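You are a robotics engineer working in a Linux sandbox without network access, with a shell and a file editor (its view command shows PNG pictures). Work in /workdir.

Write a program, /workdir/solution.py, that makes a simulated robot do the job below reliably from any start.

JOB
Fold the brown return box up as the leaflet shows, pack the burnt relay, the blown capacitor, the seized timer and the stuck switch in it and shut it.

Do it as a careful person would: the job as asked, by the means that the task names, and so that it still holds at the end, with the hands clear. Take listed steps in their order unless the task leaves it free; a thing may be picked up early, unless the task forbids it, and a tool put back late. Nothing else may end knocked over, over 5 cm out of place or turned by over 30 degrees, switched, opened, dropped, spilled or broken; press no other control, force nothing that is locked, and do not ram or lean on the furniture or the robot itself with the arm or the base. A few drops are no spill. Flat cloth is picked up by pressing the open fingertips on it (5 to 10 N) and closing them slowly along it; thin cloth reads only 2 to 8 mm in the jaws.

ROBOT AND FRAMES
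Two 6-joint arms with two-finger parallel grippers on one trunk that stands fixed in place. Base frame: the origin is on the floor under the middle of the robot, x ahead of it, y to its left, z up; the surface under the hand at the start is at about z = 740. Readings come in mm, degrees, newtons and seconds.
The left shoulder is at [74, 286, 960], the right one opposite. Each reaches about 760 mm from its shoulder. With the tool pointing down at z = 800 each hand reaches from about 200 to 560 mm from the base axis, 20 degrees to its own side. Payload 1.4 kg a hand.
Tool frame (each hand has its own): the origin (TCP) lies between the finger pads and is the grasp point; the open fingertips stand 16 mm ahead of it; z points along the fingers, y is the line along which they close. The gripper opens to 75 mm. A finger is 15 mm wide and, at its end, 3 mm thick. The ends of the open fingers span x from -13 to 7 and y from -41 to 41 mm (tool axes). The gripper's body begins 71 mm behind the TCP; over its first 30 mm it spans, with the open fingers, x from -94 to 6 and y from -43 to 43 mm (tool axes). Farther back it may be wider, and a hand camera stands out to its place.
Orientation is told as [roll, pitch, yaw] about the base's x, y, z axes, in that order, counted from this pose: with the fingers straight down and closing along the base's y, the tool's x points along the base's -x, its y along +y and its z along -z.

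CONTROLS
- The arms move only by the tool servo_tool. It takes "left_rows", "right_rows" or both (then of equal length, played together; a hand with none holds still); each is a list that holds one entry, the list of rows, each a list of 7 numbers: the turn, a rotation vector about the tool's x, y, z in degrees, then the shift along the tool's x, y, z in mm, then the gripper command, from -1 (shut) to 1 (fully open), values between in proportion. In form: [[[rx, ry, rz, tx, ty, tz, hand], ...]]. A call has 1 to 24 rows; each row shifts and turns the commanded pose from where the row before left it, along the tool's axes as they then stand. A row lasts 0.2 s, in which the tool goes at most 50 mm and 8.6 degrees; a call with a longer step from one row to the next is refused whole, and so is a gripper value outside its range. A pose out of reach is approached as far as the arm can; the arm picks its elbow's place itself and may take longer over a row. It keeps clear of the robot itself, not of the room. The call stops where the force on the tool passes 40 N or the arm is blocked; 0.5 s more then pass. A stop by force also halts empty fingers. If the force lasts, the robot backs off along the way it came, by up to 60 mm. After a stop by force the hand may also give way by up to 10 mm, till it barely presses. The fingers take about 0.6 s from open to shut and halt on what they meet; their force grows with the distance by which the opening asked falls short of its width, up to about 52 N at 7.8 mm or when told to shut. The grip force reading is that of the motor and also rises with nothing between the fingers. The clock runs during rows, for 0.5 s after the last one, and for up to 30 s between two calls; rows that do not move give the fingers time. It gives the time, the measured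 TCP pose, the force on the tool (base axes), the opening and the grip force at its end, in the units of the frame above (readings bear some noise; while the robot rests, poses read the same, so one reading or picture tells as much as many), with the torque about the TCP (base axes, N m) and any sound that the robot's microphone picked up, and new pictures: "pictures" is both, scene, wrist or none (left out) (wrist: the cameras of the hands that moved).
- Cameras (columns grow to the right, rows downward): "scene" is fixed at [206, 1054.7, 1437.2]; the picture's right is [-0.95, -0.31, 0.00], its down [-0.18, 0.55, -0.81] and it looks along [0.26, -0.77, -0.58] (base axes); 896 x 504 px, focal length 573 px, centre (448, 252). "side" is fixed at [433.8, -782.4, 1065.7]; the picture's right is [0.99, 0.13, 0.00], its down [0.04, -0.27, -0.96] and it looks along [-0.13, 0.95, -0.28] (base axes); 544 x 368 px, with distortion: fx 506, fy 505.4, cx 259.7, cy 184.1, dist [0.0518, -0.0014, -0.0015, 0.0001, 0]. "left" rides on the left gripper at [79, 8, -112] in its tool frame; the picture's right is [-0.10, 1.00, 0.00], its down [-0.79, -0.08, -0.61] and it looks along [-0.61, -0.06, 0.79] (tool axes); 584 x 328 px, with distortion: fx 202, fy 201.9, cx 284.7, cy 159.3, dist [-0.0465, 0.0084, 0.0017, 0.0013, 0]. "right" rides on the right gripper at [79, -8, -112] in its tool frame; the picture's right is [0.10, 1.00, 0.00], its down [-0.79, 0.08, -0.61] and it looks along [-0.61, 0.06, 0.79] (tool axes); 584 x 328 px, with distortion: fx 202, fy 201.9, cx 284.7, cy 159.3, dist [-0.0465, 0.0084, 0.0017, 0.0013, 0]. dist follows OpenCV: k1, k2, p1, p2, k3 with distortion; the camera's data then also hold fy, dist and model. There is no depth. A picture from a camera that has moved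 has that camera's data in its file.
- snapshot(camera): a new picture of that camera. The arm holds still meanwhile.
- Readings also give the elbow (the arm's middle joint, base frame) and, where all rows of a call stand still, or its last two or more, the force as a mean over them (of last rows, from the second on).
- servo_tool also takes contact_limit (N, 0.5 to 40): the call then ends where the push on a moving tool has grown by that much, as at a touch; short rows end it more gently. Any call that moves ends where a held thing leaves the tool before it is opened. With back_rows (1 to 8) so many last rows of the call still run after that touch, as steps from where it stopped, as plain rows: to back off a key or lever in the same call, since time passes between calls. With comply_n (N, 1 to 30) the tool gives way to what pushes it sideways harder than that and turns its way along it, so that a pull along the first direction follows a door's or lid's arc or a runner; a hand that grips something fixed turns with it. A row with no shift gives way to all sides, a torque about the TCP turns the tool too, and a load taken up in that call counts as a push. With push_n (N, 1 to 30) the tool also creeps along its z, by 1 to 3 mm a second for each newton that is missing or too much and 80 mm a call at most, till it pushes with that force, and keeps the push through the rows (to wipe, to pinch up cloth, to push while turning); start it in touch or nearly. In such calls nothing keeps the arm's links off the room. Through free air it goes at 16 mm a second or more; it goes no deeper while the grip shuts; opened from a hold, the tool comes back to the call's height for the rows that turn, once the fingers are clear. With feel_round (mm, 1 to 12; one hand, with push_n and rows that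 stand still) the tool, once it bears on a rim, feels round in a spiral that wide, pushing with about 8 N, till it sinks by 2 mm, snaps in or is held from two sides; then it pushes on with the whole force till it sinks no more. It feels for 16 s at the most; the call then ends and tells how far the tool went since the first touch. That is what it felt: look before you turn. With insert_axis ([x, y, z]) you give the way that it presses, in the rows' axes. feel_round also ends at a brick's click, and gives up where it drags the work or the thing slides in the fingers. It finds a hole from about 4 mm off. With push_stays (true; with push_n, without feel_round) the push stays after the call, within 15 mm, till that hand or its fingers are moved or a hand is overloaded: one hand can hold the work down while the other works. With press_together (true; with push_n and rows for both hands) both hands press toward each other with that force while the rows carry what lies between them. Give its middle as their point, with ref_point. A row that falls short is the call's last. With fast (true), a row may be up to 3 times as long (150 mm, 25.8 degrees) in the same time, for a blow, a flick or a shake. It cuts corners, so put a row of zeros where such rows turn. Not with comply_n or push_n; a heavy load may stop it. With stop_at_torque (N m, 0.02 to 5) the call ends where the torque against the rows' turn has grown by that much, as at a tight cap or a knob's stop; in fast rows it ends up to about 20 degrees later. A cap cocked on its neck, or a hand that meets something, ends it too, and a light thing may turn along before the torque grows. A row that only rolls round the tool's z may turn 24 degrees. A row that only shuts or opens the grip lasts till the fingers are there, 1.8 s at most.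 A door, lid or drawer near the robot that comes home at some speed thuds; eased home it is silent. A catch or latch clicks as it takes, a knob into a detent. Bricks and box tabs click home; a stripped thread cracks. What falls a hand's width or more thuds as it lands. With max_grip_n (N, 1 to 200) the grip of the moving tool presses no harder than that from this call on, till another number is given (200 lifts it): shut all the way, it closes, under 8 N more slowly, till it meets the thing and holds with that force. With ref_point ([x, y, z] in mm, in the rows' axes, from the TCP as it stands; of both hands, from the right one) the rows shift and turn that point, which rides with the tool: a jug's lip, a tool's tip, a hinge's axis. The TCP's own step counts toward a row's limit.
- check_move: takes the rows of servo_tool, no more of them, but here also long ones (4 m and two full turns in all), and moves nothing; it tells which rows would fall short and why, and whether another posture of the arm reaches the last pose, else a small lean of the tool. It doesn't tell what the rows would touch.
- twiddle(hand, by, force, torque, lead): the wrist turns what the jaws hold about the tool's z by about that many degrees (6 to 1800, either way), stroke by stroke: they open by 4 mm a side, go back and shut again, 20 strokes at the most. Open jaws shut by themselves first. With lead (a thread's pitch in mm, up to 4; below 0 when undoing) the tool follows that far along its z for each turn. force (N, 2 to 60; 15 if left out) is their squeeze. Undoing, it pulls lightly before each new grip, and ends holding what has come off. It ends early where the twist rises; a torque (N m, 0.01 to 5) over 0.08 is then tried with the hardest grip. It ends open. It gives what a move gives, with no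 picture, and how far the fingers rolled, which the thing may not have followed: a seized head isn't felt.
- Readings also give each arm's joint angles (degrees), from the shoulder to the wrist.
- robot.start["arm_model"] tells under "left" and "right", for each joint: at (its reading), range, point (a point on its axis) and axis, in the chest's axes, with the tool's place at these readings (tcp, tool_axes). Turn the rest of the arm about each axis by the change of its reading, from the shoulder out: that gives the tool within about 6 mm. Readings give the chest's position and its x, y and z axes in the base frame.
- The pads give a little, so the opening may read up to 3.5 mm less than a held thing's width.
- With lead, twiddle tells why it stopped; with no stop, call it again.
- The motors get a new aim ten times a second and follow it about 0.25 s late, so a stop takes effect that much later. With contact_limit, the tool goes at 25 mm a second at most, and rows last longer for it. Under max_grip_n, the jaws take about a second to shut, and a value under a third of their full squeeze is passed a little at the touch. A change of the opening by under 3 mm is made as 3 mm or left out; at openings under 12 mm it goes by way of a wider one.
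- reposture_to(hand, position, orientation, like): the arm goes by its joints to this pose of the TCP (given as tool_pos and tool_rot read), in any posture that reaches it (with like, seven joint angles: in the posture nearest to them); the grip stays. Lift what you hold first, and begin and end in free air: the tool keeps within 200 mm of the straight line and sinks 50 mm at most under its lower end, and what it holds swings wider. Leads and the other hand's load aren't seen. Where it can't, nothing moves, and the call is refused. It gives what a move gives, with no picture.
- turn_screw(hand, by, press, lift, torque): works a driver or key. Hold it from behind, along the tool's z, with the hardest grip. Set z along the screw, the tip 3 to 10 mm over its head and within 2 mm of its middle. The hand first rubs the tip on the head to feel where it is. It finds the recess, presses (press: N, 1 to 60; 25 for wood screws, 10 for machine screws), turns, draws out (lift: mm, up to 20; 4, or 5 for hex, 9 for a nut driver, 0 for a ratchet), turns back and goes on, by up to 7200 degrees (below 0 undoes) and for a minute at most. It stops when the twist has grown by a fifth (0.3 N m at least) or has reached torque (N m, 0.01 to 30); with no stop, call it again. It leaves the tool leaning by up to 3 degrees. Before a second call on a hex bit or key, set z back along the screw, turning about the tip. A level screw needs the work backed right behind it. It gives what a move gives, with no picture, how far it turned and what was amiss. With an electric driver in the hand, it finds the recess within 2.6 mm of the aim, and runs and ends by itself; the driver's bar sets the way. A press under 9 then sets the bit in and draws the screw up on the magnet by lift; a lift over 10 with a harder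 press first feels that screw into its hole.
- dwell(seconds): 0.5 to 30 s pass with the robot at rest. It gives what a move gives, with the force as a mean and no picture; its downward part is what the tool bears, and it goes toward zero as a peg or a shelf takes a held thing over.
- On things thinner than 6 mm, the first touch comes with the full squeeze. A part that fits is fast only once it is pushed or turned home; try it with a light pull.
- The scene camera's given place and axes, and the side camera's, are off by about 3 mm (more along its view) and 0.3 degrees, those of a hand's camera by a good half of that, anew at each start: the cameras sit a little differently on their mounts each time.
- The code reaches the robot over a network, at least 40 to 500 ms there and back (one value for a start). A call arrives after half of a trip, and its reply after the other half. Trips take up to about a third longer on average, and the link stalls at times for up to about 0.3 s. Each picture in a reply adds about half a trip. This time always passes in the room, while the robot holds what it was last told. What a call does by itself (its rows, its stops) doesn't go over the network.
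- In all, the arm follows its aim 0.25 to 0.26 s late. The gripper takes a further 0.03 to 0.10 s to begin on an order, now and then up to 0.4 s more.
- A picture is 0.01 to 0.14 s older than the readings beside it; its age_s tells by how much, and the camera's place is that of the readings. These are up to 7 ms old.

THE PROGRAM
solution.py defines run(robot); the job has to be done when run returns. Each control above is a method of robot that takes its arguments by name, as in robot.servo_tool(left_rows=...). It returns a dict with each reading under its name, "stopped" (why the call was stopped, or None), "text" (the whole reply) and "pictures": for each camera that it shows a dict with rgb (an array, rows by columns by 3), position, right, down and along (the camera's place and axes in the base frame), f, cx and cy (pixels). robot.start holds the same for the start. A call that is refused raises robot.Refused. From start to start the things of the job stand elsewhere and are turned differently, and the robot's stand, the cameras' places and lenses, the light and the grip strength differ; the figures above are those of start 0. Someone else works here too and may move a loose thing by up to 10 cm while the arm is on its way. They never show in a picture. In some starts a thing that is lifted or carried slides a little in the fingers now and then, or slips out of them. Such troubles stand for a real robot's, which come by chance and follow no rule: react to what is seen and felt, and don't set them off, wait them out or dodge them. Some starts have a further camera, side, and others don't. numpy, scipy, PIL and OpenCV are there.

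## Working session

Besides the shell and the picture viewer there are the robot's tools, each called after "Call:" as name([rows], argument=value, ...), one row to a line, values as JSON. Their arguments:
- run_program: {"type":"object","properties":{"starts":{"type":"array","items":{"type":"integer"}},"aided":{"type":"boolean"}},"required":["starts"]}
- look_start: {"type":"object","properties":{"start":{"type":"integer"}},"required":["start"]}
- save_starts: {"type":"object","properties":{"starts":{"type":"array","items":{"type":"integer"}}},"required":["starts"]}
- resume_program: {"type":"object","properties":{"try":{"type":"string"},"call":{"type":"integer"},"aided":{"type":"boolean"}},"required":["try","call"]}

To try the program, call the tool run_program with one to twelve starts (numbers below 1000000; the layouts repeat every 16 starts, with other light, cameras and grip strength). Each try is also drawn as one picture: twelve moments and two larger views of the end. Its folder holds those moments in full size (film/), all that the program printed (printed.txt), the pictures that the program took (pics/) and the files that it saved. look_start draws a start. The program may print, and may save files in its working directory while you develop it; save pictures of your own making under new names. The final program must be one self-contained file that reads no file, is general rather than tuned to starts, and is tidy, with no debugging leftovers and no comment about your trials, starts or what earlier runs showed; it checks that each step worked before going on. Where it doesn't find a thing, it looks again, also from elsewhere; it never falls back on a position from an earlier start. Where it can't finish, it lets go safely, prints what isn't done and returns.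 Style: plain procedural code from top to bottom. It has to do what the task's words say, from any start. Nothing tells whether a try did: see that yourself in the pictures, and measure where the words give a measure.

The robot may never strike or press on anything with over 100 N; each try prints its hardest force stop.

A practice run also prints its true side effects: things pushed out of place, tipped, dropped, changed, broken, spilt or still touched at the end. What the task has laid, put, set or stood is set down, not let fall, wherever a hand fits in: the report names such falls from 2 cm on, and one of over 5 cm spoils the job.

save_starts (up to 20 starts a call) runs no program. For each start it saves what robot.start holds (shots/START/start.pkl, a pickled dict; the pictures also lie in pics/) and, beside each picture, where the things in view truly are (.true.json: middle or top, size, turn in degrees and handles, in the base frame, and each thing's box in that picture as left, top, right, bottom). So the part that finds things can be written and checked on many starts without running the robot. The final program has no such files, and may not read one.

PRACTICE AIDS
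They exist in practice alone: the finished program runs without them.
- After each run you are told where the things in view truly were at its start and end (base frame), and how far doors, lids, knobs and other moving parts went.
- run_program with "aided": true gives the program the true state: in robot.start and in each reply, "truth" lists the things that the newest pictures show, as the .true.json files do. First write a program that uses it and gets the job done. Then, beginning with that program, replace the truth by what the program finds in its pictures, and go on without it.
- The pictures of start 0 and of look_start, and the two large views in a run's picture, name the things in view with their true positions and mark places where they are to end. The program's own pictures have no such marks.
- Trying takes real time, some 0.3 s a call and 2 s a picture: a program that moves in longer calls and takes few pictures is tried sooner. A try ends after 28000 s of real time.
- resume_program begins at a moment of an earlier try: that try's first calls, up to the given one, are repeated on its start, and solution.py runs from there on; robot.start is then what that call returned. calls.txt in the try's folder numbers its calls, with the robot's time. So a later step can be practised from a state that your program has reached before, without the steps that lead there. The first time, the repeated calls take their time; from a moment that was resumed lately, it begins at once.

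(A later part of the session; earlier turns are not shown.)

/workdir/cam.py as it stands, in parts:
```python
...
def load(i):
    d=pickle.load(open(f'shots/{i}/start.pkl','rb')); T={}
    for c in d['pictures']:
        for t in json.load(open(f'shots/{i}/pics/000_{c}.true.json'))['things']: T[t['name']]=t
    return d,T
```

```bash
cd /workdir; cat src/dev.py; cat mock.py vt.py mont.py; cat src/e10.py; ls runs runs/046*
```

```text
import numpy as np, pickle, time, cv2
from scipy.spatial.transform import Rotation as Rot
np.set_printoptions(precision=1,suppress=True,linewidth=200)
R0=np.diag([-1.,1,-1]); UP=np.array([0,0,1.])
H=('left','right')
class S: pass
LOG=[]
def pose(r,h): return np.array(r[h+'_tool_pos'],float), Rot.from_euler('xyz',r[h+'_tool_rot'],degrees=True).as_matrix()@R0
def unit(v): v=np.asarray(v,float); return v/np.linalg.norm(v)
def rot(ax,deg): return Rot.from_rotvec(unit(ax)*np.radians(deg)).as_matrix()
def ori(yaw=0,lean=0,toward=(1,0,0)):
    """fingers down, turned by yaw; then the tips swing toward 'toward' by lean"""
    R=rot(UP,yaw)@R0
    return rot(np.cross(toward,UP),lean)@R if lean else R
TIP=np.array([0,0,16.])
def init(robot):
    S.t0=time.time(); S.robot=robot; S.r=robot.start; S.cmd={h:pose(S.r,h) for h in H}
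    S.grip={h:(S.r[h+'_opening']/37.5-1) for h in H}; S.T={}
    for h in H:
        if S.grip[h]<-0.9: S.grip[h]=-1
        S.grip[h]=float(np.clip(S.grip[h],-1,1))
    take(S.r)
def take(r):
    if 'left_tool_pos' in r: S.r=r
    for t in r.get('truth',[]) or []: S.T[t['name'].replace('brown return box ','')]=t
def rows_for(h,path,ref,step,turn):
    p,R=S.cmd[h]; g=S.grip[h]; out=[]
    for w in path:
        q,Q=np.asarray(w[0],float),(R if len(w)<2 or w[1] is None else w[1]); g1=g if len(w)<3 or w[2] is None else w[2]
        a=p+R@ref; rv=Rot.from_matrix(R.T@Q).as_rotvec()
        d,t=np.linalg.norm(q-a),np.degrees(np.linalg.norm(rv))
        n=max(w[3] if len(w)>3 else int(np.ceil(max(d/step,t/turn))),int(max((d+np.linalg.norm(ref)*np.radians(t))/48,t/8.4))+1)
        for k in range(1,n+1):
            Rk=R@Rot.from_rotvec(rv*k/n).as_matrix(); out.append((a+(q-a)*k/n-Rk@ref,Rk,g+(g1-g)*k/n))
        p,R,g=out[-1]
    return out
def move(left=None,right=None,step=25,turn=6,lref=TIP,rref=TIP,pictures=None,sync=False,**kw):
    P={h:rows_for(h,w,np.asarray(ref,float),step,turn) for h,w,ref in (('left',left,lref),('right',right,rref)) if w}
    n=max(len(v) for v in P.values())
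    for h in P: P[h]+= [P[h][-1]]*(n-len(P[h]))
    for i in range(0,n,24):
        a={}
        for h in P:
            p,R=S.cmd[h]; rows=[]
            for q,Q,g in P[h][i:i+24]:
                rows.append([*np.degrees(Rot.from_matrix(R.T@Q).as_rotvec()).tolist(),*(R.T@(q-p)).tolist(),float(np.clip(g,-1,1))]); p,R=q,Q
            S.cmd[h]=(p,R); S.grip[h]=g; a[h+'_rows']=[rows]
        if pictures and i+24>=n: a['pictures']=pictures
        r=S.robot.servo_tool(**a,**kw); take(r)
        extra=[l for l in r['text'].split('\n') if not l.startswith(('left_','right_','time_s','chest','left joints','right joints'))]
        extra+=[l for l in r['text'].split('\n') if l not in extra and any(w in l for w in ('click','sound','heard','thud'))]
        extra=[l for l in extra if not l.startswith('stops so far')]
        if extra: print('   !',r['time_s'],extra)
        for h in P:
            if r['stopped'] or h+' hand out of reach' in r['text']: S.cmd[h]=pose(r,h)
        if r['stopped']: break
    return r
def tip(h,ref=TIP): p,R=pose(S.r,h); return p+R@ref
def ctip(h,ref=TIP): p,R=S.cmd[h]; return p+R@ref
def snap(c='scene'):
    r=S.robot.snapshot(camera=c); take(r); return r
SH={'right front ear':'RFe','left front ear':'LFe','right back ear':'RBe','left back ear':'LBe','right side':'RS','left side':'LS','front wall':'FW','wall top':'WT','inner wall':'IW','back wall':'BW','lid':'LID','left lid wing':'LW','right lid wing':'RW','lid flap':'FL'}
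def show(tag,r=None):
    r=r or S.r
    T={t['name'].replace('brown return box ',''):t for t in r.get('truth',[]) or []}
    s=' '.join(f"{v}={T[k]['now']:.0f}" for k,v in SH.items() if k in T and abs(T[k]['now'])>0.5)
    b=T.get('brown return box')
    if b: s+=' box %s %.0f t%s'%([int(x) for x in b['centre']],b['yaw'],b['tilt'])
    print(f"{S.robot._n if hasattr(S.robot,'_n') else ''} {tag} t={S.r['time_s']}",*[f"{h[0].upper()}{tip(h)} e{tip(h)-ctip(h)} F{np.array(S.r[h+'_force'])} o{S.r[h+'_opening']:.0f}" for h in H],'|',s)
def frame():
    b=S.T['brown return box']; a=np.radians(b['yaw'])
    S.o=np.array([b['centre'][0],b['centre'][1],740.]); S.yaw=b['yaw']+90
    S.U=np.array([np.cos(a),np.sin(a),0]); S.V=np.array([-np.sin(a),np.cos(a),0])
def B(u,v,z=0): return S.o+u*S.U+v*S.V+z*UP
STIFF=np.array([80,80,80,10,10,10.])
LIM=np.array([[-148,173],[-88,118],[2,175],[-88,88],[2,178],[-118,118.]])
Q0=np.array([0,0,90,90,90,0.])
def fk(h,q):
    s=1 if h=='right' else -1
    pt=np.array([[60,-300*s,919],[80,-300*s,960],[80,-300*s,960+264],[325,-300*s,960+264+60],[365,-300*s,1284-74],[325,-300*s,1284-109.3]],float)
    ax=np.array([[0,0,s],[0,1,0],[0,1,0],[0,1,0],[-s,0,0],[0,0,-s]],float)
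    Q=Rot.from_rotvec(ax*np.radians(q-Q0)[:,None]).as_matrix(); R=np.eye(3); t=np.zeros(3); P=[]; A=[]
    for k in range(6):
        P.append(R@pt[k]+t); A.append(R@ax[k]); t=t+R@(pt[k]-Q[k]@pt[k]); R=R@Q[k]
    return R@np.array([325-44.2,-300*s,1284-240.3])+t,R@R0,np.array(P),np.array(A)
def joints(h): return np.array(S.r[h+'_joint angles'])[[0,1,3,4,5,6]]
def ik(h,p,R,q=None):
    q=np.array(joints(h) if q is None else q,float)
    for _ in range(60):
        a,Q,P,A=fk(h,q); e=np.r_[p-a,200*Rot.from_matrix(R@Q.T).as_rotvec()]
        if np.linalg.norm(e)<0.02: break
        J=np.vstack([np.cross(A,a-P).T,200*A.T]); d=np.degrees(np.linalg.solve(J.T@J+50*np.eye(6),J.T@e))
        q=np.clip(q+d*min(1,20/np.abs(d).max()),LIM[:,0],LIM[:,1])
    return q,np.linalg.norm(e)
def push(h,at,R,F,ref=TIP,g=None):
    """waypoint whose command makes the point ref, resting at 'at', press with F"""
    q,_=ik(h,at-R@ref,R); p,Q,P,A=fk(h,q)
    p,Q,_,_=fk(h,q+np.degrees(np.cross(A,at-P)@np.asarray(F,float)/1000/STIFF))
    return (p+Q@ref,Q,g)

def ang(*names):
    T={SH.get(t['name'][17:]):t for t in S.r.get('truth',[]) or []}
    return ' '.join('%s=%.0f'%(n,T[n]['now']) for n in SH.values() if n in T and (n in names or abs(T[n]['now'])>1.5))
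def sh(t,h='right',ref=TIP):
    d=tip(h,ref)-S.o; e=tip(h,ref)-ctip(h,ref); M=np.array([S.U,S.V,UP])
    b=[x for x in S.r.get('truth',[]) or [] if x['name']=='brown return box']
    print(S.robot._n,'%.0f/%.0f'%(time.time()-S.t0,S.r['time_s']),t,h[0],M@d,'e',M@e,'F',M@np.array(S.r[h+'_force']),'o%.0f'%S.r[h+'_opening'],ang(),*(['box',M@(b[0]['centre']-S.o),b[0]['yaw']+90-S.yaw,b[0]['tilt']] if b else []))
def cs(a): return np.cos(np.radians(a)),np.sin(np.radians(a))

def yaw_of(R): return np.degrees(np.arctan2(-R[1,0],-R[0,0]))
def solve(h,p,R,ref=TIP):
    """joint angles for a pose, seeded from the plain posture that faces it"""
    s=1 if h=='right' else -1
    az=np.degrees(np.arctan2(p[1]+300*s,p[0]-60))
    best=None
    for j6 in (0,80,-80):
        q,e=ik(h,p-R@ref,R,[az*s,20,90,70,90,j6])
        if best is None or e<best[1]-0.05: best=(q,e)
        if e<0.1: break
    return best
def route(h,p,R,g=None,ref=TIP,clear=850):
    """waypoints up, over by the joints, and down to p"""
    p0,Q0_=S.cmd[h]; a=p0+Q0_@ref; p=np.asarray(p,float)
    a1=a+UP*max(0,clear-a[2]); b1=p+UP*max(0,clear-p[2])
    qa,ea=ik(h,a1-Q0_@ref,Q0_); qb,eb=solve(h,b1,R,ref)
    if eb>1: print('   route: out of reach',h,b1,eb)
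    out=[(a1,Q0_)] if a1[2]>a[2]+1 else []
    n=int(np.abs(qb-qa).max()/12)+1
    for k in range(1,n):
        t,Q,_,_=fk(h,qa+(qb-qa)*k/n); t=t+Q@ref; t[2]=max(t[2],min(a1[2],b1[2])); out.append((t,Q,None))
    out.append((b1,R,g))
    if b1[2]>p[2]+1: out.append((p,R,g))
    return out
def go(left=None,right=None,clear=850,pictures=None,lref=TIP,rref=TIP):
    a={h:route(h,*(list(w)+[None])[:3],ref=ref,clear=clear) for h,w,ref in (('left',left,lref),('right',right,rref)) if w}
    return move(**a,step=30,turn=8,pictures=pictures,lref=lref,rref=rref)
def mv(h,path,ref=TIP,**kw): return move(**{h:path,h[0]+'ref':ref},**kw)
def settle(h,p,ref=TIP,n=2,tol=1.0):
    for _ in range(n):
        e=np.asarray(p)-tip(h,ref)
        if np.linalg.norm(e)<tol: break
        mv(h,[(ctip(h,ref)+e,)],ref)
def jaw(mm): return mm/37.5-1
HOME={'left':np.array([300,330,950.]),'right':np.array([300,-330,950.])}
NAMES=('burnt relay','blown capacitor','seized timer','stuck switch')
def gap(h,side,opening): return np.array([0,side*opening/2,16.])
SAFE=LIM+np.array([[6,-6],[6,-6],[44,-8],[5,-5],[6,-6],[6,-6]])
def reaches(h,p,R,ref=TIP):
    q,e=solve(h,np.asarray(p,float),R,ref)
    return e<0.5 and np.all(q>SAFE[:,0]) and np.all(q<SAFE[:,1])
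def pitched(h,R,axis,points,ref=TIP):
    """R, swung about axis as little as lets the arm reach all the points"""
    for a in (0,8,-8,16,-16,24,-24,32,-32,40,-40):
        Q=rot(axis,a)@R
        if all(reaches(h,p,Q,ref) for p in points): print('   pitched',h,a); return Q
    print('   NO REACH',h,points); return R
import sys, numpy as np, importlib.util
from scipy.spatial.transform import Rotation as Rot
spec=importlib.util.spec_from_file_location('sol','solution.py'); M=importlib.util.module_from_spec(spec); spec.loader.exec_module(M)
class Mock:
    def __init__(s,box):
        s._n=0; s.t=0; s.box=list(box); s.q={h:np.array([0,20,90,70,90,0.]) for h in M.H}; s.P={h:M.fk(h,s.q[h])[:2] for h in M.H}; s.g={h:-1 for h in M.H}; s.start=s.reply()
    def reply(s):
        r={'time_s':round(s.t,1),'stopped':None,'text':'time_s','pictures':{}}
        for h in M.H:
            p,R=s.P[h]; r[h+'_tool_pos']=p; r[h+'_tool_rot']=Rot.from_matrix(R@M.R0.T).as_euler('xyz',degrees=True); r[h+'_force']=[0,0,0]; r[h+'_opening']=(s.g[h]+1)*37.5; r[h+'_finger_force']=0
            r[h+'_joint angles']=np.insert(s.q[h],2,0)
        r['truth']=[{'name':'brown return box','centre':[s.box[0],s.box[1],741],'yaw':s.box[2],'tilt':0}]
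        return r
    def snapshot(s,camera): s._n+=1; return s.reply()
    def servo_tool(s,**a):
        s._n+=1
        for h in M.H:
            bad=[]
            for row in a.get(h+'_rows',[[]])[0]:
                p,R=s.P[h]; s.P[h]=(p+R@np.array(row[3:6]),R@Rot.from_rotvec(np.radians(row[:3])).as_matrix()); s.g[h]=row[6]
                q,e=M.ik(h,*s.P[h],s.q[h]); s.q[h]=q
                w=s.P[h][0]-225*s.P[h][1][:,2]
                if e>1 or q[2]<35: bad.append((round(e),q.round()))
            if bad: print('   MOCK',s._n,h,len(bad),max(bad,key=lambda b:b[0]))
        s.t+=0.6+0.2*len(a.get('left_rows',a.get('right_rows'))[0]); return s.reply()
if __name__=='__main__':
    r=Mock([float(x) for x in sys.argv[1:4]]); c=M.carry
    def carry(h,l,R,o,yaw): c(h,l,R,o,yaw); r.box=[o[0],o[1],yaw-90]; M.snap()
    M.carry=carry; M.sh=lambda *a,**k:None; M.run(r); print('time',r.t,'calls',r._n)
import numpy as np, cv2, pickle, time
from mont import mont
def load_mod(files=('a_arm','b_see')):
    import types
    M=types.ModuleType('M'); exec(compile(''.join(open(f'/workdir/p/{f}.py').read() for f in files),'M','exec'),M.__dict__); return M
def draw(M,view,fit,scale=2,txt=''):
    im=cv2.resize(cv2.cvtColor(view.rgb,cv2.COLOR_RGB2BGR),None,fx=scale,fy=scale,interpolation=cv2.INTER_CUBIC)
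    m=cv2.resize(view.free,None,fx=scale,fy=scale)<0.5; im[m,1]=np.minimum(255,im[m,1].astype(int)+25)
    e=M.visible_edges(view,fit)
    if len(e.rim):
        s=M.edge_strength(view,e,1).max(1)
        for p,r,k in zip(M.project(view,e.points),e.rim,s):
            c=((0,255,0) if r else (255,255,0)) if k>0.3 else ((0,0,255) if r else (255,0,255))
            cv2.circle(im,tuple(np.round((p+0.5)*scale-0.5).astype(int)),1,c,-1)
    cv2.putText(im,txt,(4,im.shape[0]-8),cv2.FONT_HERSHEY_SIMPLEX,0.45,(255,255,255),1,cv2.LINE_AA)
    return im
np.set_printoptions(precision=1,suppress=True,linewidth=200)
import sys, cv2, numpy as np
def mont(files, out, cols, scale=1.0, labels=None):
    ims=[cv2.imread(f) if isinstance(f,str) else f for f in files]
    ims=[cv2.resize(i,None,fx=scale,fy=scale,interpolation=cv2.INTER_AREA if scale<1 else cv2.INTER_CUBIC) for i in ims]
    h=max(i.shape[0] for i in ims); w=max(i.shape[1] for i in ims)
    rows=(len(ims)+cols-1)//cols
    M=np.zeros((rows*h,cols*w,3),np.uint8)
    for k,i in enumerate(ims):
        r,c=divmod(k,cols); M[r*h:r*h+i.shape[0],c*w:c*w+i.shape[1]]=i
        t=labels[k] if labels else (files[k].split('/')[-1] if isinstance(files[k],str) else str(k))
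        cv2.putText(M,str(t),(c*w+4,r*h+16),cv2.FONT_HERSHEY_SIMPLEX,0.5,(0,255,255),1,cv2.LINE_AA)
    cv2.imwrite(out,M)
if __name__=='__main__':
    mont(sys.argv[4:],sys.argv[1],int(sys.argv[2]),float(sys.argv[3]))
def run(robot):
    init(robot); snap(); frame(); sh('start')
    go(right=(B(100,60,120),ori(0),-1))
    at=B(-45,-10,3); w=pin('left',at,S.U,F=10); pinchear('right',1); unpin('left',at,w)
    go(left=((330,300,880),ori(0),-1)); snap(); frame()
    carry('right',(91.5,20,28),across('right',B(91.5,20,28),S.U),np.array([380,-170,740.]),90); frame(); print(S.o,S.yaw)
    kink('right',-1); frame()
    shut()
runs:
002_start0
003_start4
004_start4
005_start4
006_start4
007_start4
008_start4
009_start4
010_start4
011_start8
012_start8
013_start8
014_start8
015_start8
016_start8
017_start8
018_start8
019_start8
020_start8
021_start8
022_start8
023_start8
024_start8
025_start8
026_start8
027_start8
028_start8
029_start8
030_start8
031_start8
032_start8
033_start8
034_start8
035_start8
036_start8
037_start8
038_start8
039_start8
040_start8
041_start24
041_start40
041_start56
041_start8
042_start8
043_start8
044_start8
045_start8
046_start8

runs/046_start8:
calls.txt
film
film.png
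pics
printed.txt
solution.py
```

```bash
cd /workdir; cat runs/046_start8/printed.txt | cut -c1-260; python3 - <<'E'
import pickle
d=pickle.load(open('shots/0/start.pkl','rb'))
print(d.keys()); print(d['text']); print({k:v for k,v in d['pictures']['left'].items() if k!='rgb'})
E
cat shots/0/pics/*scene*.true.json | head -c 3000
```

```text
2 2/747 start r [  1.1 207.1  92.6] e [0. 0. 0.] F [ 0.6 -1.2 -0.7] o0 RBe=74 LBe=87 RS=89 LS=90 WT=87 LID=6 LW=97 RW=97 FL=100 box [0. 0. 1.] 0.0 0
   pitched left 0
9 49/759 pushed r [78.9 61.5 28.8] e [-2.1  5.5  3.8] F [-2.   3.9 -1.3] o50 RBe=122 LBe=87 RS=89 LS=90 FW=89 WT=87 IW=92 LID=6 RW=97 box [0. 0. 1.] 0.0 0
10 64/762 pinched r [85.1 53.5 29.3] e [-3.9  7.5  4.3] F [-1.8  2.7  0.1] o6 RBe=172 LBe=87 RS=91 LS=90 FW=89 WT=87 IW=92 LID=6 RW=97 box [0. 0. 1.] 0.0 0
11 79/764 free r [79.3 98.5 72. ] e [-1.7  0.5  2. ] F [ 1.2  0.3 -0.6] o50 RBe=88 LBe=87 RS=91 LS=90 FW=89 WT=87 IW=92 LID=6 RW=97 box [0. 0. 1.] 0.0 0
grip 2.3 24.4
[ 377. -173.  740.] 86.0
grip 2.0 48.4
27 212/795 kinked r [-96.   77.8  58.2] e [ -4.7 -17.2  30.9] F [-1.5 -3.4  9. ] o2 RBe=88 LBe=88 RS=91 LS=91 FW=89 WT=87 IW=92 BW=55 LID=7 LW=97 box [-3.1 29.9 70. ] -3.0 55
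29 237/799 rest r [-91.1  11.8  71.4] e [0.4 1.8 0.1] F [ 0.1  0.3 -1.7] o30 RBe=88 LBe=87 RS=91 LS=91 FW=89 WT=87 IW=92 BW=17 LID=7 LW=97 box [-3.7 -4.3  1. ] -3.0 0
   pitched right 0
35 288/811 under l [  3.9 247.4  58.1] e [3.9 1.1 8.6] F [0.1 0.6 0. ] o0 RBe=88 RS=91 LS=91 FW=89 WT=89 IW=90 LID=9 LW=97 RW=97 FL=100 box [ 1.2 -1.9  2. ] 0.0 0
36 309/815 up l [  0.5  74.2 177.5] e [0.5 5.  7.6] F [-4.6  2.4  0.1] o0 RS=91 LS=91 FW=89 WT=89 IW=90 BW=72 LID=25 LW=97 RW=97 FL=100 box [ 1.2 -1.9  7. ] 0.0 4
37 327/818 wall l [ 2.7 71.5 78.5] e [2.7 8.  8. ] F [-3.3  4.2  2. ] o0 RBe=90 LBe=90 RS=91 LS=91 FW=89 WT=89 IW=90 BW=90 LID=18 RW=97 box [ 1.4 -2.9  6. ] 0.0 3
40 349/821 rest l [  2.3 151.5 113.9] e [ 2.3 -0.   3.4] F [ 0.5  0.2 -0.2] o0 RS=91 LS=91 FW=89 WT=89 IW=90 BW=47 LID=13 LW=97 RW=97 FL=100 box [  1.6 -12.9   1. ] -2.0 0
[[-0.1 -1.   0.1]
 [-0.8  0.2  0.6]
 [-0.6  0.  -0.8]]
43 397/830 90 l [  0.9  62.5 112.5] e [0.9 5.  8.3] F [-2.2  1.4  0. ] o0 RBe=90 LBe=90 FW=89 WT=89 IW=90 BW=89 LID=18 LW=97 RW=97 FL=100 box [ 2.1 -6.8  2. ] -2.0 0
43 397/830 stop r [ -2.1 -93.7  31.1] e [2.8 0.5 4.5] F [ 0.5 -1.5  1.1] o75 RBe=90 LBe=90 FW=89 WT=89 IW=90 BW=89 LID=18 LW=97 RW=97 FL=100 box [ 2.1 -6.8  2. ] -2.0 0
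44 405/831 25 l [ -0.   55.1 112.4] e [4.  4.5 9.4] F [-3.9  2.2  0.7] o0 RBe=90 LBe=90 FW=89 WT=89 IW=90 BW=90 LID=22 LW=97 RW=97 FL=100 box [ 2.1 -6.8  1. ] -2.0 0
45 414/832 45 l [ -0.7  41.7 103.4] e [ 4.3  5.4 15.3] F [-0.3  2.9  1.1] o0 RBe=90 LBe=90 FW=89 WT=89 IW=90 BW=90 LID=37 LW=97 RW=97 FL=100 box [ 2.1 -6.8  1. ] -2.0 0
46 423/833 60 l [-1.2 31.2 93.7] e [ 4.5  3.  19.2] F [0.5 1.3 1.6] o0 RBe=90 LBe=90 FW=89 WT=89 IW=90 BW=90 LID=52 LW=97 RW=97 FL=100 box [ 2.1 -6.8  1. ] -2.0 0
47 431/834 72 l [-1.3 24.6 83.1] e [ 4.7  0.9 20.2] F [-1.3  1.5  1.9] o0 RBe=90 LBe=90 FW=89 WT=89 IW=90 BW=90 LID=64 LW=97 RW=97 FL=100 box [ 2.1 -6.8  1. ] -2.0 0
48 439/835 82 l [-1.7 20.7 73.8] e [ 4.5 -0.9 20.6] F [-1.8  1.1  2.7] o0 RBe=90 LBe=90 FW=89 WT=89 IW=90 BW=90 LID=74 LW=97 RW=97 FL=100 box [ 2.1 -6.8  1. ] -2.0 0
49 447/836 90 l [-1.6 18.9 65.8] e [ 4.8 -1.9 20.3] F [-3.6  2.9  2.4] o0 RBe=90 LBe=90 FW=89 WT=89 IW=90 BW=90 LID=82 LW=97 RW=97 FL=100 box [ 2.1 -6.8  1. ] -2.0 0
50 460/838 press l [-2.9 21.2 53. ] e [ 23.4 -24.7  64.7] F [-0.5  1.8  9.6] o0 RBe=90 LBe=90 LS=91 FW=89 WT=89 IW=90 BW=90 LID=92 LW=97 FL=100 box [ 2.1 -6.8  1. ] -2.0 0
   pitched right 0
57 513/848 press2 r [ -1. -61.  43.] e [ 9.4 20.  25.6] F [ 0.9 -0.2 12. ] o0 RBe=90 LBe=90 LS=91 FW=89 WT=89 IW=90 BW=90 LID=92 LW=97 FL=100 box [ 2.1 -6.8  1. ] -2.0 0
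58 529/851 left off l [ -1.   42.7 121.9] e [-1.   1.2  1.4] F [ 3.2 -1.4 -0.8] o0 RS=91 LS=91 FW=89 WT=89 IW=90 BW=90 LID=92 LW=97 RW=97 FL=101 box [ 2.1 -6.8  1. ] -2.0 0
59 538/852 off r [  0.5 -55.   55.1] e [0.5 0.  2.1] F [ 1.5 -0.2  0. ] o0 RS=91 LS=91 FW=89 WT=89 IW=90 BW=87 LID=91 LW=97 RW=97 FL=100 box [ 1.9 -5.8  1. ] -2.0 0
60 544/853 off r [  0.7 -54.4  66.4] e [0.7 0.6 1.4] F [ 0.9  0.  -0.6] o0 LBe=90 LS=91 FW=89 WT=89 IW=90 BW=87 LID=87 LW=97 RW=97 FL=100 box [ 1.9 -5.8  2. ] -2.0 0
61 552/855 off r [  0.5 -53.7 114. ] e [0.5 1.3 1. ] F [-0.3  0.2 -1.2] o0 RBe=89 LBe=89 FW=89 WT=89 IW=90 BW=85 LID=71 LW=97 RW=97 FL=100 box [ 2.2 -7.7  2. ] -2.0 0
dict_keys(['stopped', 'text', 'time_s', 'left_tool_pos', 'left_tool_rot', 'left_force', 'left_ft_torque', 'left_opening', 'left_finger_force', 'left_joint angles', 'left_elbow', 'right_tool_pos', 'right_tool_rot', 'right_force', 'right_ft_torque', 'right_opening', 'right_finger_force', 'right_joint angles', 'right_elbow', 'chest position', 'chest axes', 'pictures', 'arm_model'])
time_s: 0.0
left_tool_pos: [266.3, 56.9, 1010.1]
left_tool_rot: [-0.2, 0.1, -0.3]
left_force: [0.0, 1.2, 0.5]
left_ft_torque: [-0.02, 0.0, 0.0]
left_opening: 75.0
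left_finger_force: 0.1
left_joint angles: [44.1, 17.5, 0.0, 77.4, 84.9, 89.7, 43.8]
left_elbow: [132.1, 231.0, 1212.1]
right_tool_pos: [335.4, -207.4, 980.3]
right_tool_rot: [0.2, 0.0, 0.0]
right_force: [-0.8, -0.4, 0.7]
right_ft_torque: [0.03, -0.04, -0.05]
right_opening: 75.0
right_finger_force: 0.2
right_joint angles: [16.1, 13.2, 0.0, 89.8, 77.0, 89.8, 16.0]
right_elbow: [137.1, -277.9, 1217.0]
chest position: [0.0, 0.0, 960.0]
chest axes: [[1.0, -0.0004, 0.0], [0.0004, 1.0, 0.0], [0.0, 0.0, 1.0]]
{'position': array([ 186.2,   64.6, 1122.8]), 'right': array([ 0.1041,  0.9946, -0.0038]), 'down': array([ 0.7878, -0.0802,  0.6107]), 'along': array([ 0.6071, -0.0665, -0.7918]), 'f': 202.0, 'cx': 284.7, 'cy': 159.3, 'fy': 201.9, 'dist': array([-0.0465,  0.0084,  0.0017,  0.0013,  0.    ]), 'model': 'radial', 'age_s': 0.032}
{"time_s": 0.0, "things": [{"name": "brown return box", "centre": [341.0, 112.0, 741.0], "size": [183.0, 163.0, 3.0], "yaw": -86.0, "tilt": 0, "foot_top_z": [740.0, 743.0], "box": [480, 229, 573, 294]}, {"name": "burnt relay", "centre": [310.0, -73.0, 750.0], "size": [40.0, 32.0, 21.0], "yaw": 96.0, "tilt": 0, "foot_top_z": [740.0, 761.0], "box": [549, 204, 568, 221]}, {"name": "brown return box inside", "top": [342.0, 112.0, 743.0], "size": [156.0, 126.0], "yaw": -86.0}, {"name": "blown capacitor", "centre": [442.0, -248.0, 750.0], "size": [50.0, 34.0, 21.0], "yaw": -79.0, "tilt": 0, "foot_top_z": [740.0, 761.0], "box": [512, 162, 529, 177]}, {"name": "seized timer", "centre": [530.0, -114.0, 751.0], "size": [54.0, 44.0, 22.0], "yaw": 115.0, "tilt": 0, "foot_top_z": [740.0, 761.0], "box": [458, 180, 482, 198]}, {"name": "stuck switch", "centre": [207.0, -96.0, 750.0], "size": [52.0, 26.0, 20.0], "yaw": -111.0, "tilt": 0, "foot_top_z": [740.0, 760.0],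 "box": [596, 207, 618, 225]}, {"name": "brown return box right front ear", "centre": [241.0, -11.0, 741.0], "handles": [[218.0, -8.0, 741.0]], "moves": "turns", "axis": [-0.06, 1.0, 0.0], "pivot": [270.0, -9.0, 741.0], "now": -0.0, "shut_open": [90.0, 0.0], "box": [572, 228, 601, 244]}, {"name": "brown return box front wall", "centre": [235.0, 105.0, 741.0], "moves": "turns", "axis": [-0.06, 1.0, 0.0], "pivot": [259.0, 107.0, 741.0], "now": -0.0, "shut_open": [90.0, 0.0], "box": [565, 240, 597, 298]}, {"name": "brown return box wall top", "centre": [207.0, 104.0, 741.0], "moves": "turns", "axis": [-0.06, 1.0, 0.0], "pivot": [210.0, 104.0, 741.0], "now": -0.0, "shut_open": [90.0, 0.0], "box": [592, 244, 600, 298]}, {"name": "brown return box inner wall", "centre": [179.0, 102.0, 741.0], "handles": [[163.0, 101.0, 741.0]], "moves": "turns", "axis": [-0.06, 1.0, 0.0], "pivot": [204.0, 103.0, 741.0], "now": 0.0, "shut_open": [90.0, 0.0], "box": [596, 244, 623, 301]}, {"name": "brown return box right side", "centre": [348.0, -4.0, 741.0], "moves": "turns", "axis": [-1.0, -0.06, 0.0], "pivot": [346.0, 21.0, 741.0], "now": 0.0, "shut_open": [90.0, 0.0], "box": [499, 218, 574, 240]}, {"name": "brown return box left front ear", "centre": [226.0, 221.0, 741.0], "handles": [[204.0, 210.0, 741.0]], "moves": "turns", "axis": [-0.06, 1.0, 0.0], "pivot": [255.0, 224.0, 741.0], "now": -0.0, "shut_open": [90.0, 0.0], "box": [561, 294, 596, 314]}, {"name": "brown return box right back ear", "centre": [454.0, 3.0, 741.0], "handles": [[474.0, 8.0, 741.0]], "moves": "turns", "axis": [0.06, -1.0, 0.0], "pivot": [426.0, 0.0, 741.0], "now": 0.0, "shut_open": [90.0, 0.0], "box": [475, 216, 503, 229]}, {"name": "brown return box left side", "centre": [333.0, 228.0, 741.0], "moves": "turns", "axis":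 [1.0, 0.06, 0.0], "pivot": [335.0, 203.0, 741.0], "now": 0.0, "shut_open": [90.0, 0.0], "box": [476, 279, 564, 310]}, {"name": "brown return box back wall", "centre": [447.0, 119.0, 741.0], "moves": "turns", "axis": [0.06, -1.0, 0
```

View /workdir/runs/046_start8/film.png

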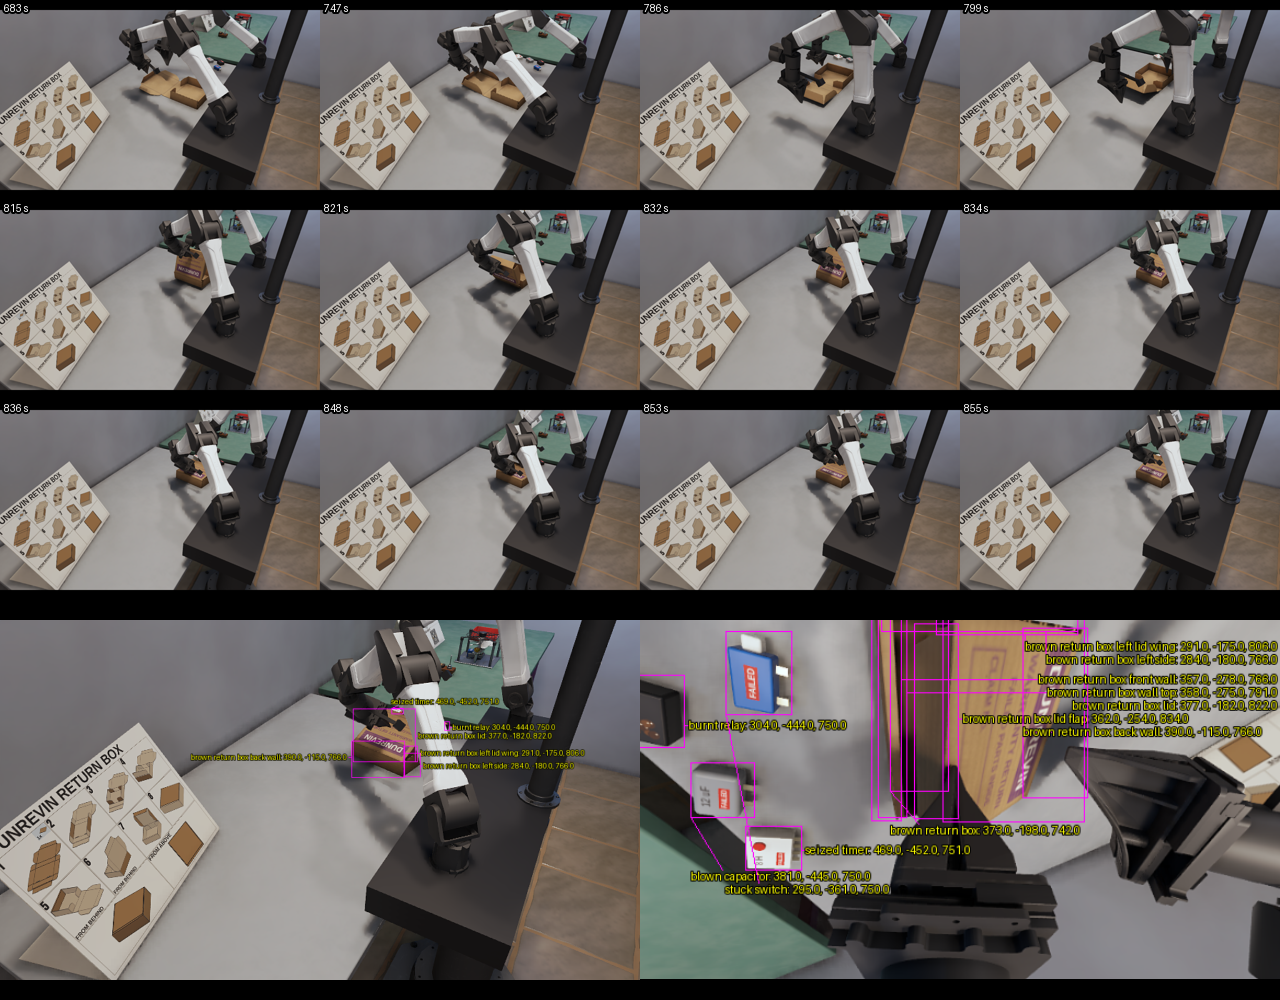

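```bash
cd /workdir; for r in 023 024 025 026 027; do echo == $r; sed -n '/^def run/,$p' runs/${r}_start8/solution.py | cut -c1-240; cut -c1-200 runs/${r}_start8/printed.txt | head -40; done
```

```text
== 023
def run(robot):
    init(robot); snap(); frame(); h='right'
    R=across(h,S.o,S.V); p=B(30,-78,10)
    go(right=(p+60*UP,R,jaw(35)),clear=830); mv(h,[(p,)],step=10); settle(h,p)
    for op in (14,10,7,4,30):
        mv(h,[(ctip(h),None,jaw(op),1),(ctip(h),None,None,5)],pictures='wrist'); fine('op %d'%op)
    q=B(-55,-76,54); Q=ori(S.yaw-90,42,-S.V)
    go(left=(q+15*UP,Q,-1),clear=830); settle('left',q+15*UP)
    mv('left',[(q,),push('left',q,Q,-15*UP)],step=6,pictures='wrist'); sh('press','left')
    for op in (14,10,7,4,-1,10,30):
        mv(h,[(ctip(h),None,max(-1,jaw(op)),1),(ctip(h),None,None,5)],pictures='wrist'); fine('op %d'%op)
    mv('left',[(q,),(q+30*UP+30*S.V,)]); mv(h,[(p+80*UP,)],pictures='both'); fine('free')
op 14 [89.8, 69.7, 108.1, None, None] 13.9 0.6 []
op 10 [89.9, 71.1, 109.0, None, None] 9.3 3.6 []
op 7 [89.9, 71.4, 108.8, None, None] 8.7 33.6 []
op 4 [90.0, 71.4, 108.8, None, None] 8.4 41.8 []
op 30 [89.8, 69.8, 108.6, None, None] 29.6 0.1 []
14 press l [-55.8 -73.8  52.7] e [ 30.5 -55.5  85.1] F [-1.7  0.4 15.5] o0 RBe=74 LBe=87 RS=90 LS=90 FW=90 WT=70 IW=108 box [4.8 1.7 2. ] -4.0 0
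op 14 [89.8, 69.7, 108.4, None, None] 14.5 0.4 []
op 10 [89.8, 69.6, 108.6, None, None] 10.4 7.3 []
op 7 [90.0, 70.3, 109.8, None, None] 8.7 22.4 []
op 4 [90.0, 70.3, 109.8, None, None] 8.4 41.5 []
op -1 [90.0, 70.3, 109.8, None, None] 8.4 41.0 []
op 10 [90.0, 79.1, 101.4, None, None] 9.0 21.0 []
op 30 [89.7, 79.1, 99.9, None, None] 29.9 0.0 []
   ! 481.6 ['left hand out of reach, approached as far as the arm can: row 4 (row 4: the arm would meet the other arm; short by 8.0 mm and 0.0 degrees)', 'the left forearm leant on something, up to 8 
   ! 482.9 ['right hand out of reach, approached as far as the arm can: row 4 (row 4: the arm would meet the other arm; short by 17.0 mm and 0.0 degrees)']
free [89.5, 79.3, 99.7, None, None] 29.9 0.1 []
== 024
def run(robot):
    init(robot); print(robot.start['text'][-600:]); snap(); frame(); h='right'
    R=across(h,S.o,S.V); p=B(40,-78,10)
    go(right=(p+60*UP,R,jaw(35)),clear=830); mv(h,[(p,)],step=10); settle(h,p)
    q=B(-60,-75,54); Q=ori(S.yaw-90,45,-S.V)
    go(left=(q+15*UP,Q,-1),clear=830); settle('left',q+15*UP)
    for F in (15,25,33):
        mv('left',[push('left',q,Q,-F*UP)],step=6,pictures='wrist'); sh('press','left')
        for op in (7,14,7,14):
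            mv(h,[(ctip(h),None,max(-1,jaw(op)),1),(ctip(h),None,None,3)],pictures='wrist'); fine('op %d'%op)
    mv('left',[(q,),(q+10*UP+60*S.V,)],pictures='both'); mv(h,[(p,None,jaw(40)),(p+60*UP,)],pictures='both'); fine('free')
    print(S.r['text'])
0.02, -0.03]
left_opening: 0.0
left_finger_force: 22.9
left_joint angles: [-6.2, 3.2, 0.0, 103.7, 72.8, 89.4, -6.1]
left_elbow: [94.0, 304.0, 1224.0]
right_tool_pos: [393.4, -188.0, 860.9]
right_tool_rot: [8.5, -1.2, 81.7]
right_force: [-1.9, -0.6, -1.0]
right_ft_torque: [-0.02, -0.07, -0.02]
right_opening: 0.0
right_finger_force: 42.8
right_joint angles: [22.2, 32.8, 0.0, 90.0, 64.0, 84.7, -59.9]
right_elbow: [211.1, -238.1, 1182.1]
right joints allow a turn about the tool's z of: [180.0, -50.0]
chest position: [0.2, -0.0, 960.0]
chest axes: [[1.0, 0.0, 0.0], [0.0, 1.0, 0.0], [0.0, 0.0, 1.0]]
10 press l [-80.9 -41.3   6.3] e [ 11.2 -23.7  40. ] F [-1.9  2.5 10. ] o0 RBe=74 LBe=88 RS=90 LS=90 FW=90 WT=70 IW=108 box [0. 0. 1.] 0.0 0
11 op 7 [90.0, 70.4, 109.7, None, None] 8.7 34.8
12 op 14 [89.8, 69.6, 108.6, None, None] 13.9 0.1
13 op 7 [90.0, 70.6, 109.6, None, None] 8.7 33.0
14 op 14 [89.8, 69.6, 108.6, None, None] 13.9 0.1
15 press l [-81.9 -38.5   3. ] e [ 39.3 -67.7  83. ] F [-1.6  0.9 20.3] o0 RBe=74 LBe=88 RS=90 LS=90 FW=90 WT=70 IW=108 box [ 1.4 -2.8  1. ] -1.0 0
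16 op 7 [90.0, 70.6, 109.6, None, None] 9.0 21.9
17 op 14 [89.8, 69.6, 108.8, None, None] 13.9 0.0
18 op 7 [90.0, 70.6, 109.6, None, None] 9.0 24.8
19 op 14 [89.8, 69.6, 108.8, None, None] 13.9 0.1
   ! 476.2 ['stops so far: 1', 'stopped in row 10 (left hand): the arm was blocked (hand on something outside); the commanded pose is now the measured one']
20 press l [-82.3 -43.2   9. ] e [0. 0. 0.] F [ 0.5 -0.2  1.3] o0 RBe=74 LBe=88 RS=90 LS=90 FW=90 WT=70 IW=108 box [ 0.6 -4.   1. ] -1.0 0
   ! 478.1 ['stops so far: 1']
21 op 7 [90.0, 70.5, 109.6, None, None] 8.7 32.7
   ! 479.7 ['stops so far: 1']
22 op 14 [89.8, 69.6, 108.8, None, None] 13.6 0.1
   ! 481.6 ['stops so far: 1']
23 op 7 [90.0, 70.3, 109.9, None, None] 8.7 34.9
   ! 483.2 ['stops so far: 1']
24 op 14 [89.8, 69.6, 108.6, None, None] 13.6 0.1
   ! 485.1 ['stops so far: 1']
   ! 486.6 ['stops so far: 1']
26 free [89.8, 69.7, 108.5, None, None] 39.7 0.0
time_s: 486.6
== 025
def run(robot):
    init(robot); snap(); frame(); h='right'
    R=across(h,S.o,S.U); p=B(0,-76,54)
    go(right=(p+15*UP,R,jaw(40)),clear=830); settle(h,p+15*UP); e=ctip(h)-tip(h); e[2]=0
    mv(h,[(p+e,)],step=6,pictures='wrist'); sh('touch')
    for F in (8,15,22,29,36):
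        mv(h,[push(h,p+e,R,-F*UP)],step=4,pictures='wrist'); sh('press'); fine(F)
    mv(h,[(p,),(p+40*UP,)],pictures='both'); fine('free')
6 touch r [ -0.5 -75.3  59.4] e [-0.7  4.9  5.4] F [-0.3 -0.7  0.6] o40 RBe=74 LBe=88 RS=90 LS=90 FW=90 WT=70 IW=108 box [0. 0. 2.] 0.0 0
7 press r [ -2.9 -75.8  52.6] e [ 6.8  4.2 14.1] F [-0.4 -1.2  3.1] o40 RBe=74 LBe=88 RS=90 LS=90 FW=90 WT=70 IW=108 box [0. 0. 2.] 0.0 0
7 8 [89.7, 70.0, 107.8, None, None] 40.0 0.1
8 press r [ -3.3 -74.9  51.4] e [15.6  5.3 26. ] F [ 0.5 -0.2 11. ] o40 RBe=74 LBe=88 RS=90 LS=90 FW=90 WT=70 IW=108 box [0. 0. 2.] 0.0 0
8 15 [89.7, 70.1, 107.6, None, None] 40.0 0.1
9 press r [ -3.9 -74.3  50.2] e [24.6  6.4 37.4] F [-0.1 -0.4 18.1] o40 RBe=74 LBe=88 RS=90 LS=90 FW=90 WT=70 IW=107 box [0. 0. 2.] 0.0 0
9 22 [89.7, 70.3, 107.3, None, None] 40.0 0.0
10 press r [ -5.2 -74.7  48.9] e [33.4  6.7 48.2] F [ 0.4 -0.1 24.3] o40 RBe=74 LBe=88 RS=90 LS=90 FW=90 WT=70 IW=107 box [0. 0. 2.] 0.0 0
10 29 [89.7, 70.5, 107.1, None, None] 40.0 0.0
11 press r [ -6.8 -76.7  45.5] e [42.3  5.8 56.4] F [ 0.4  0.6 30.2] o40 RBe=74 LBe=88 RS=90 LS=90 FW=90 WT=71 IW=107 box [0. 0. 2.] 0.0 0
11 36 [89.7, 70.6, 106.9, None, None] 40.0 0.1
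12 free [89.7, 70.3, 107.1, None, None] 40.0 0.1
== 026
def run(robot):
    init(robot); snap(); frame(); h='right'
    R=across(h,S.o,S.V); p=B(0,-78,24)
    go(right=(p+45*UP,R,jaw(35)),clear=830)
    for N in (8,13,20):
        mv(h,[(p,None,jaw(30))],step=10); settle(h,p); e=ctip(h)-tip(h); e[2]=0
        mv(h,[(ctip(h),None,-1,1)],pictures='wrist',max_grip_n=N); fine('pinch %d'%N)
        for F in (10,20,30):
            mv(h,[push(h,p+e-F*0.3*UP,R,-F*UP)],step=4,pictures='wrist'); fine(F)
        mv(h,[(tip(h)+e,)],step=10)
        mv(h,[(ctip(h),None,jaw(30),1)],pictures='wrist'); fine('open')
    mv(h,[(p+60*UP,)],pictures='both'); fine('free')
7 pinch 8 [90.0, 69.5, 110.6] 9.0 18.6 z22.2 [-1.5, -0.7, 0.0]
8 10 [90.0, 69.6, 110.4] 9.0 19.0 z21.0 [0.1, 0.1, 7.6]
9 20 [89.9, 73.0, 107.2] 9.0 18.9 z19.6 [0.8, 0.4, 18.0]
   ! 452.9 ['heard: click, click']
10 30 [90.0, 80.3, 100.1] 9.3 20.0 z16.4 [-0.4, 0.7, 27.1]
12 open [89.5, 79.9, 99.1] 30.2 0.0 z25.6 [0.4, -0.9, 0.7]
16 pinch 13 [90.5, 79.8, 100.6] 10.1 9.9 z22.2 [-0.4, 0.0, 0.6]
17 10 [90.1, 79.8, 100.7] 9.0 31.3 z20.9 [2.6, 0.6, 9.3]
18 20 [90.0, 79.8, 100.7] 9.0 31.2 z19.4 [-0.1, 0.9, 19.6]
19 30 [90.0, 79.8, 100.7] 9.0 30.8 z17.0 [0.2, -0.4, 28.6]
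21 open [89.5, 79.4, 99.6] 29.9 0.1 z21.4 [-0.3, -0.8, 0.0]
25 pinch 20 [90.5, 79.6, 100.8] 9.3 29.4 z22.6 [0.1, -0.7, 1.6]
26 10 [89.9, 79.6, 100.9] 9.0 26.0 z20.0 [2.1, 1.3, 8.5]
27 20 [89.9, 79.6, 100.9] 9.0 26.6 z18.6 [0.6, 0.8, 19.1]
28 30 [90.0, 79.6, 100.9] 9.0 26.0 z16.7 [1.0, 0.3, 29.1]
30 open [89.5, 79.2, 99.8] 29.9 0.1 z25.3 [-2.5, -1.1, 0.7]
31 free [89.5, 79.2, 99.8] 29.9 0.0 z85.0 [-0.9, -0.9, -0.3]
== 027
def run(robot):
    init(robot); snap(); frame(); h='right'
    print([t for t in S.r['truth'] if 'inner' in t['name'] or 'top' in t['name']])
    R=across(h,S.o,S.U); p=B(0,-76,54)
    go(right=(p+15*UP,R,jaw(40)),clear=830); settle(h,p+15*UP); e=ctip(h)-tip(h); e[2]=0
    mv(h,[(p+e,)],step=6,pictures='wrist'); sh('touch')
    for F in (15,25,36):
        mv(h,[push(h,p+e,R,-F*UP)],step=4,pictures='wrist'); fine(F)
    mv(h,[(p,),(p+40*UP,)],pictures='both'); fine('free')
    R=across(h,S.o,S.V,35,-S.V); go(right=(B(0,-40,40),R,-1),pictures='wrist')
[{'name': 'brown return box wall top', 'centre': [399.0, -193.0, 791.0], 'moves': 'turns', 'axis': [-0.98, 0.19, 0.0], 'pivot': [398.0, -196.0, 790.0], 'now': 79.2, 'shut_open': [90.0, 0.0]}, {'name':
6 touch r [  1.3 -74.8  59. ] e [2.9 1.1 5. ] F [ 0.5 -0.5  0. ] o40 RBe=74 LBe=87 RS=90 LS=90 FW=90 WT=79 IW=100 box [0. 0. 2.] 0.0 0
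7 15 [89.6, 79.2, 99.8] 39.7 0.1 z50.3 [-0.3, -0.4, 11.4] [([414.0, -116.0, 742.0], 0)]
8 25 [89.5, 87.7, 91.5] 39.7 0.0 z48.3 [1.7, -0.9, 20.0] [([414.0, -116.0, 742.0], 0)]
9 36 [90.0, 90.0, 89.2] 39.7 0.0 z43.7 [0.2, 0.0, 28.9] [([414.0, -116.0, 742.0], 0)]
10 free [89.4, 90.0, 89.2] 40.0 0.1 z93.3 [-0.3, -0.5, -0.8] [([414.0, -116.0, 742.0], 0)]
   route: out of reach right [ 406.4 -155.3  850. ] 58.03136966878475
   ! 503.7 ['right hand out of reach, approached as far as the arm can: row 18 (row 18: joint 4 at its end (1 is at the shoulder); short by 14.0 mm and 6.0 degrees)']
```

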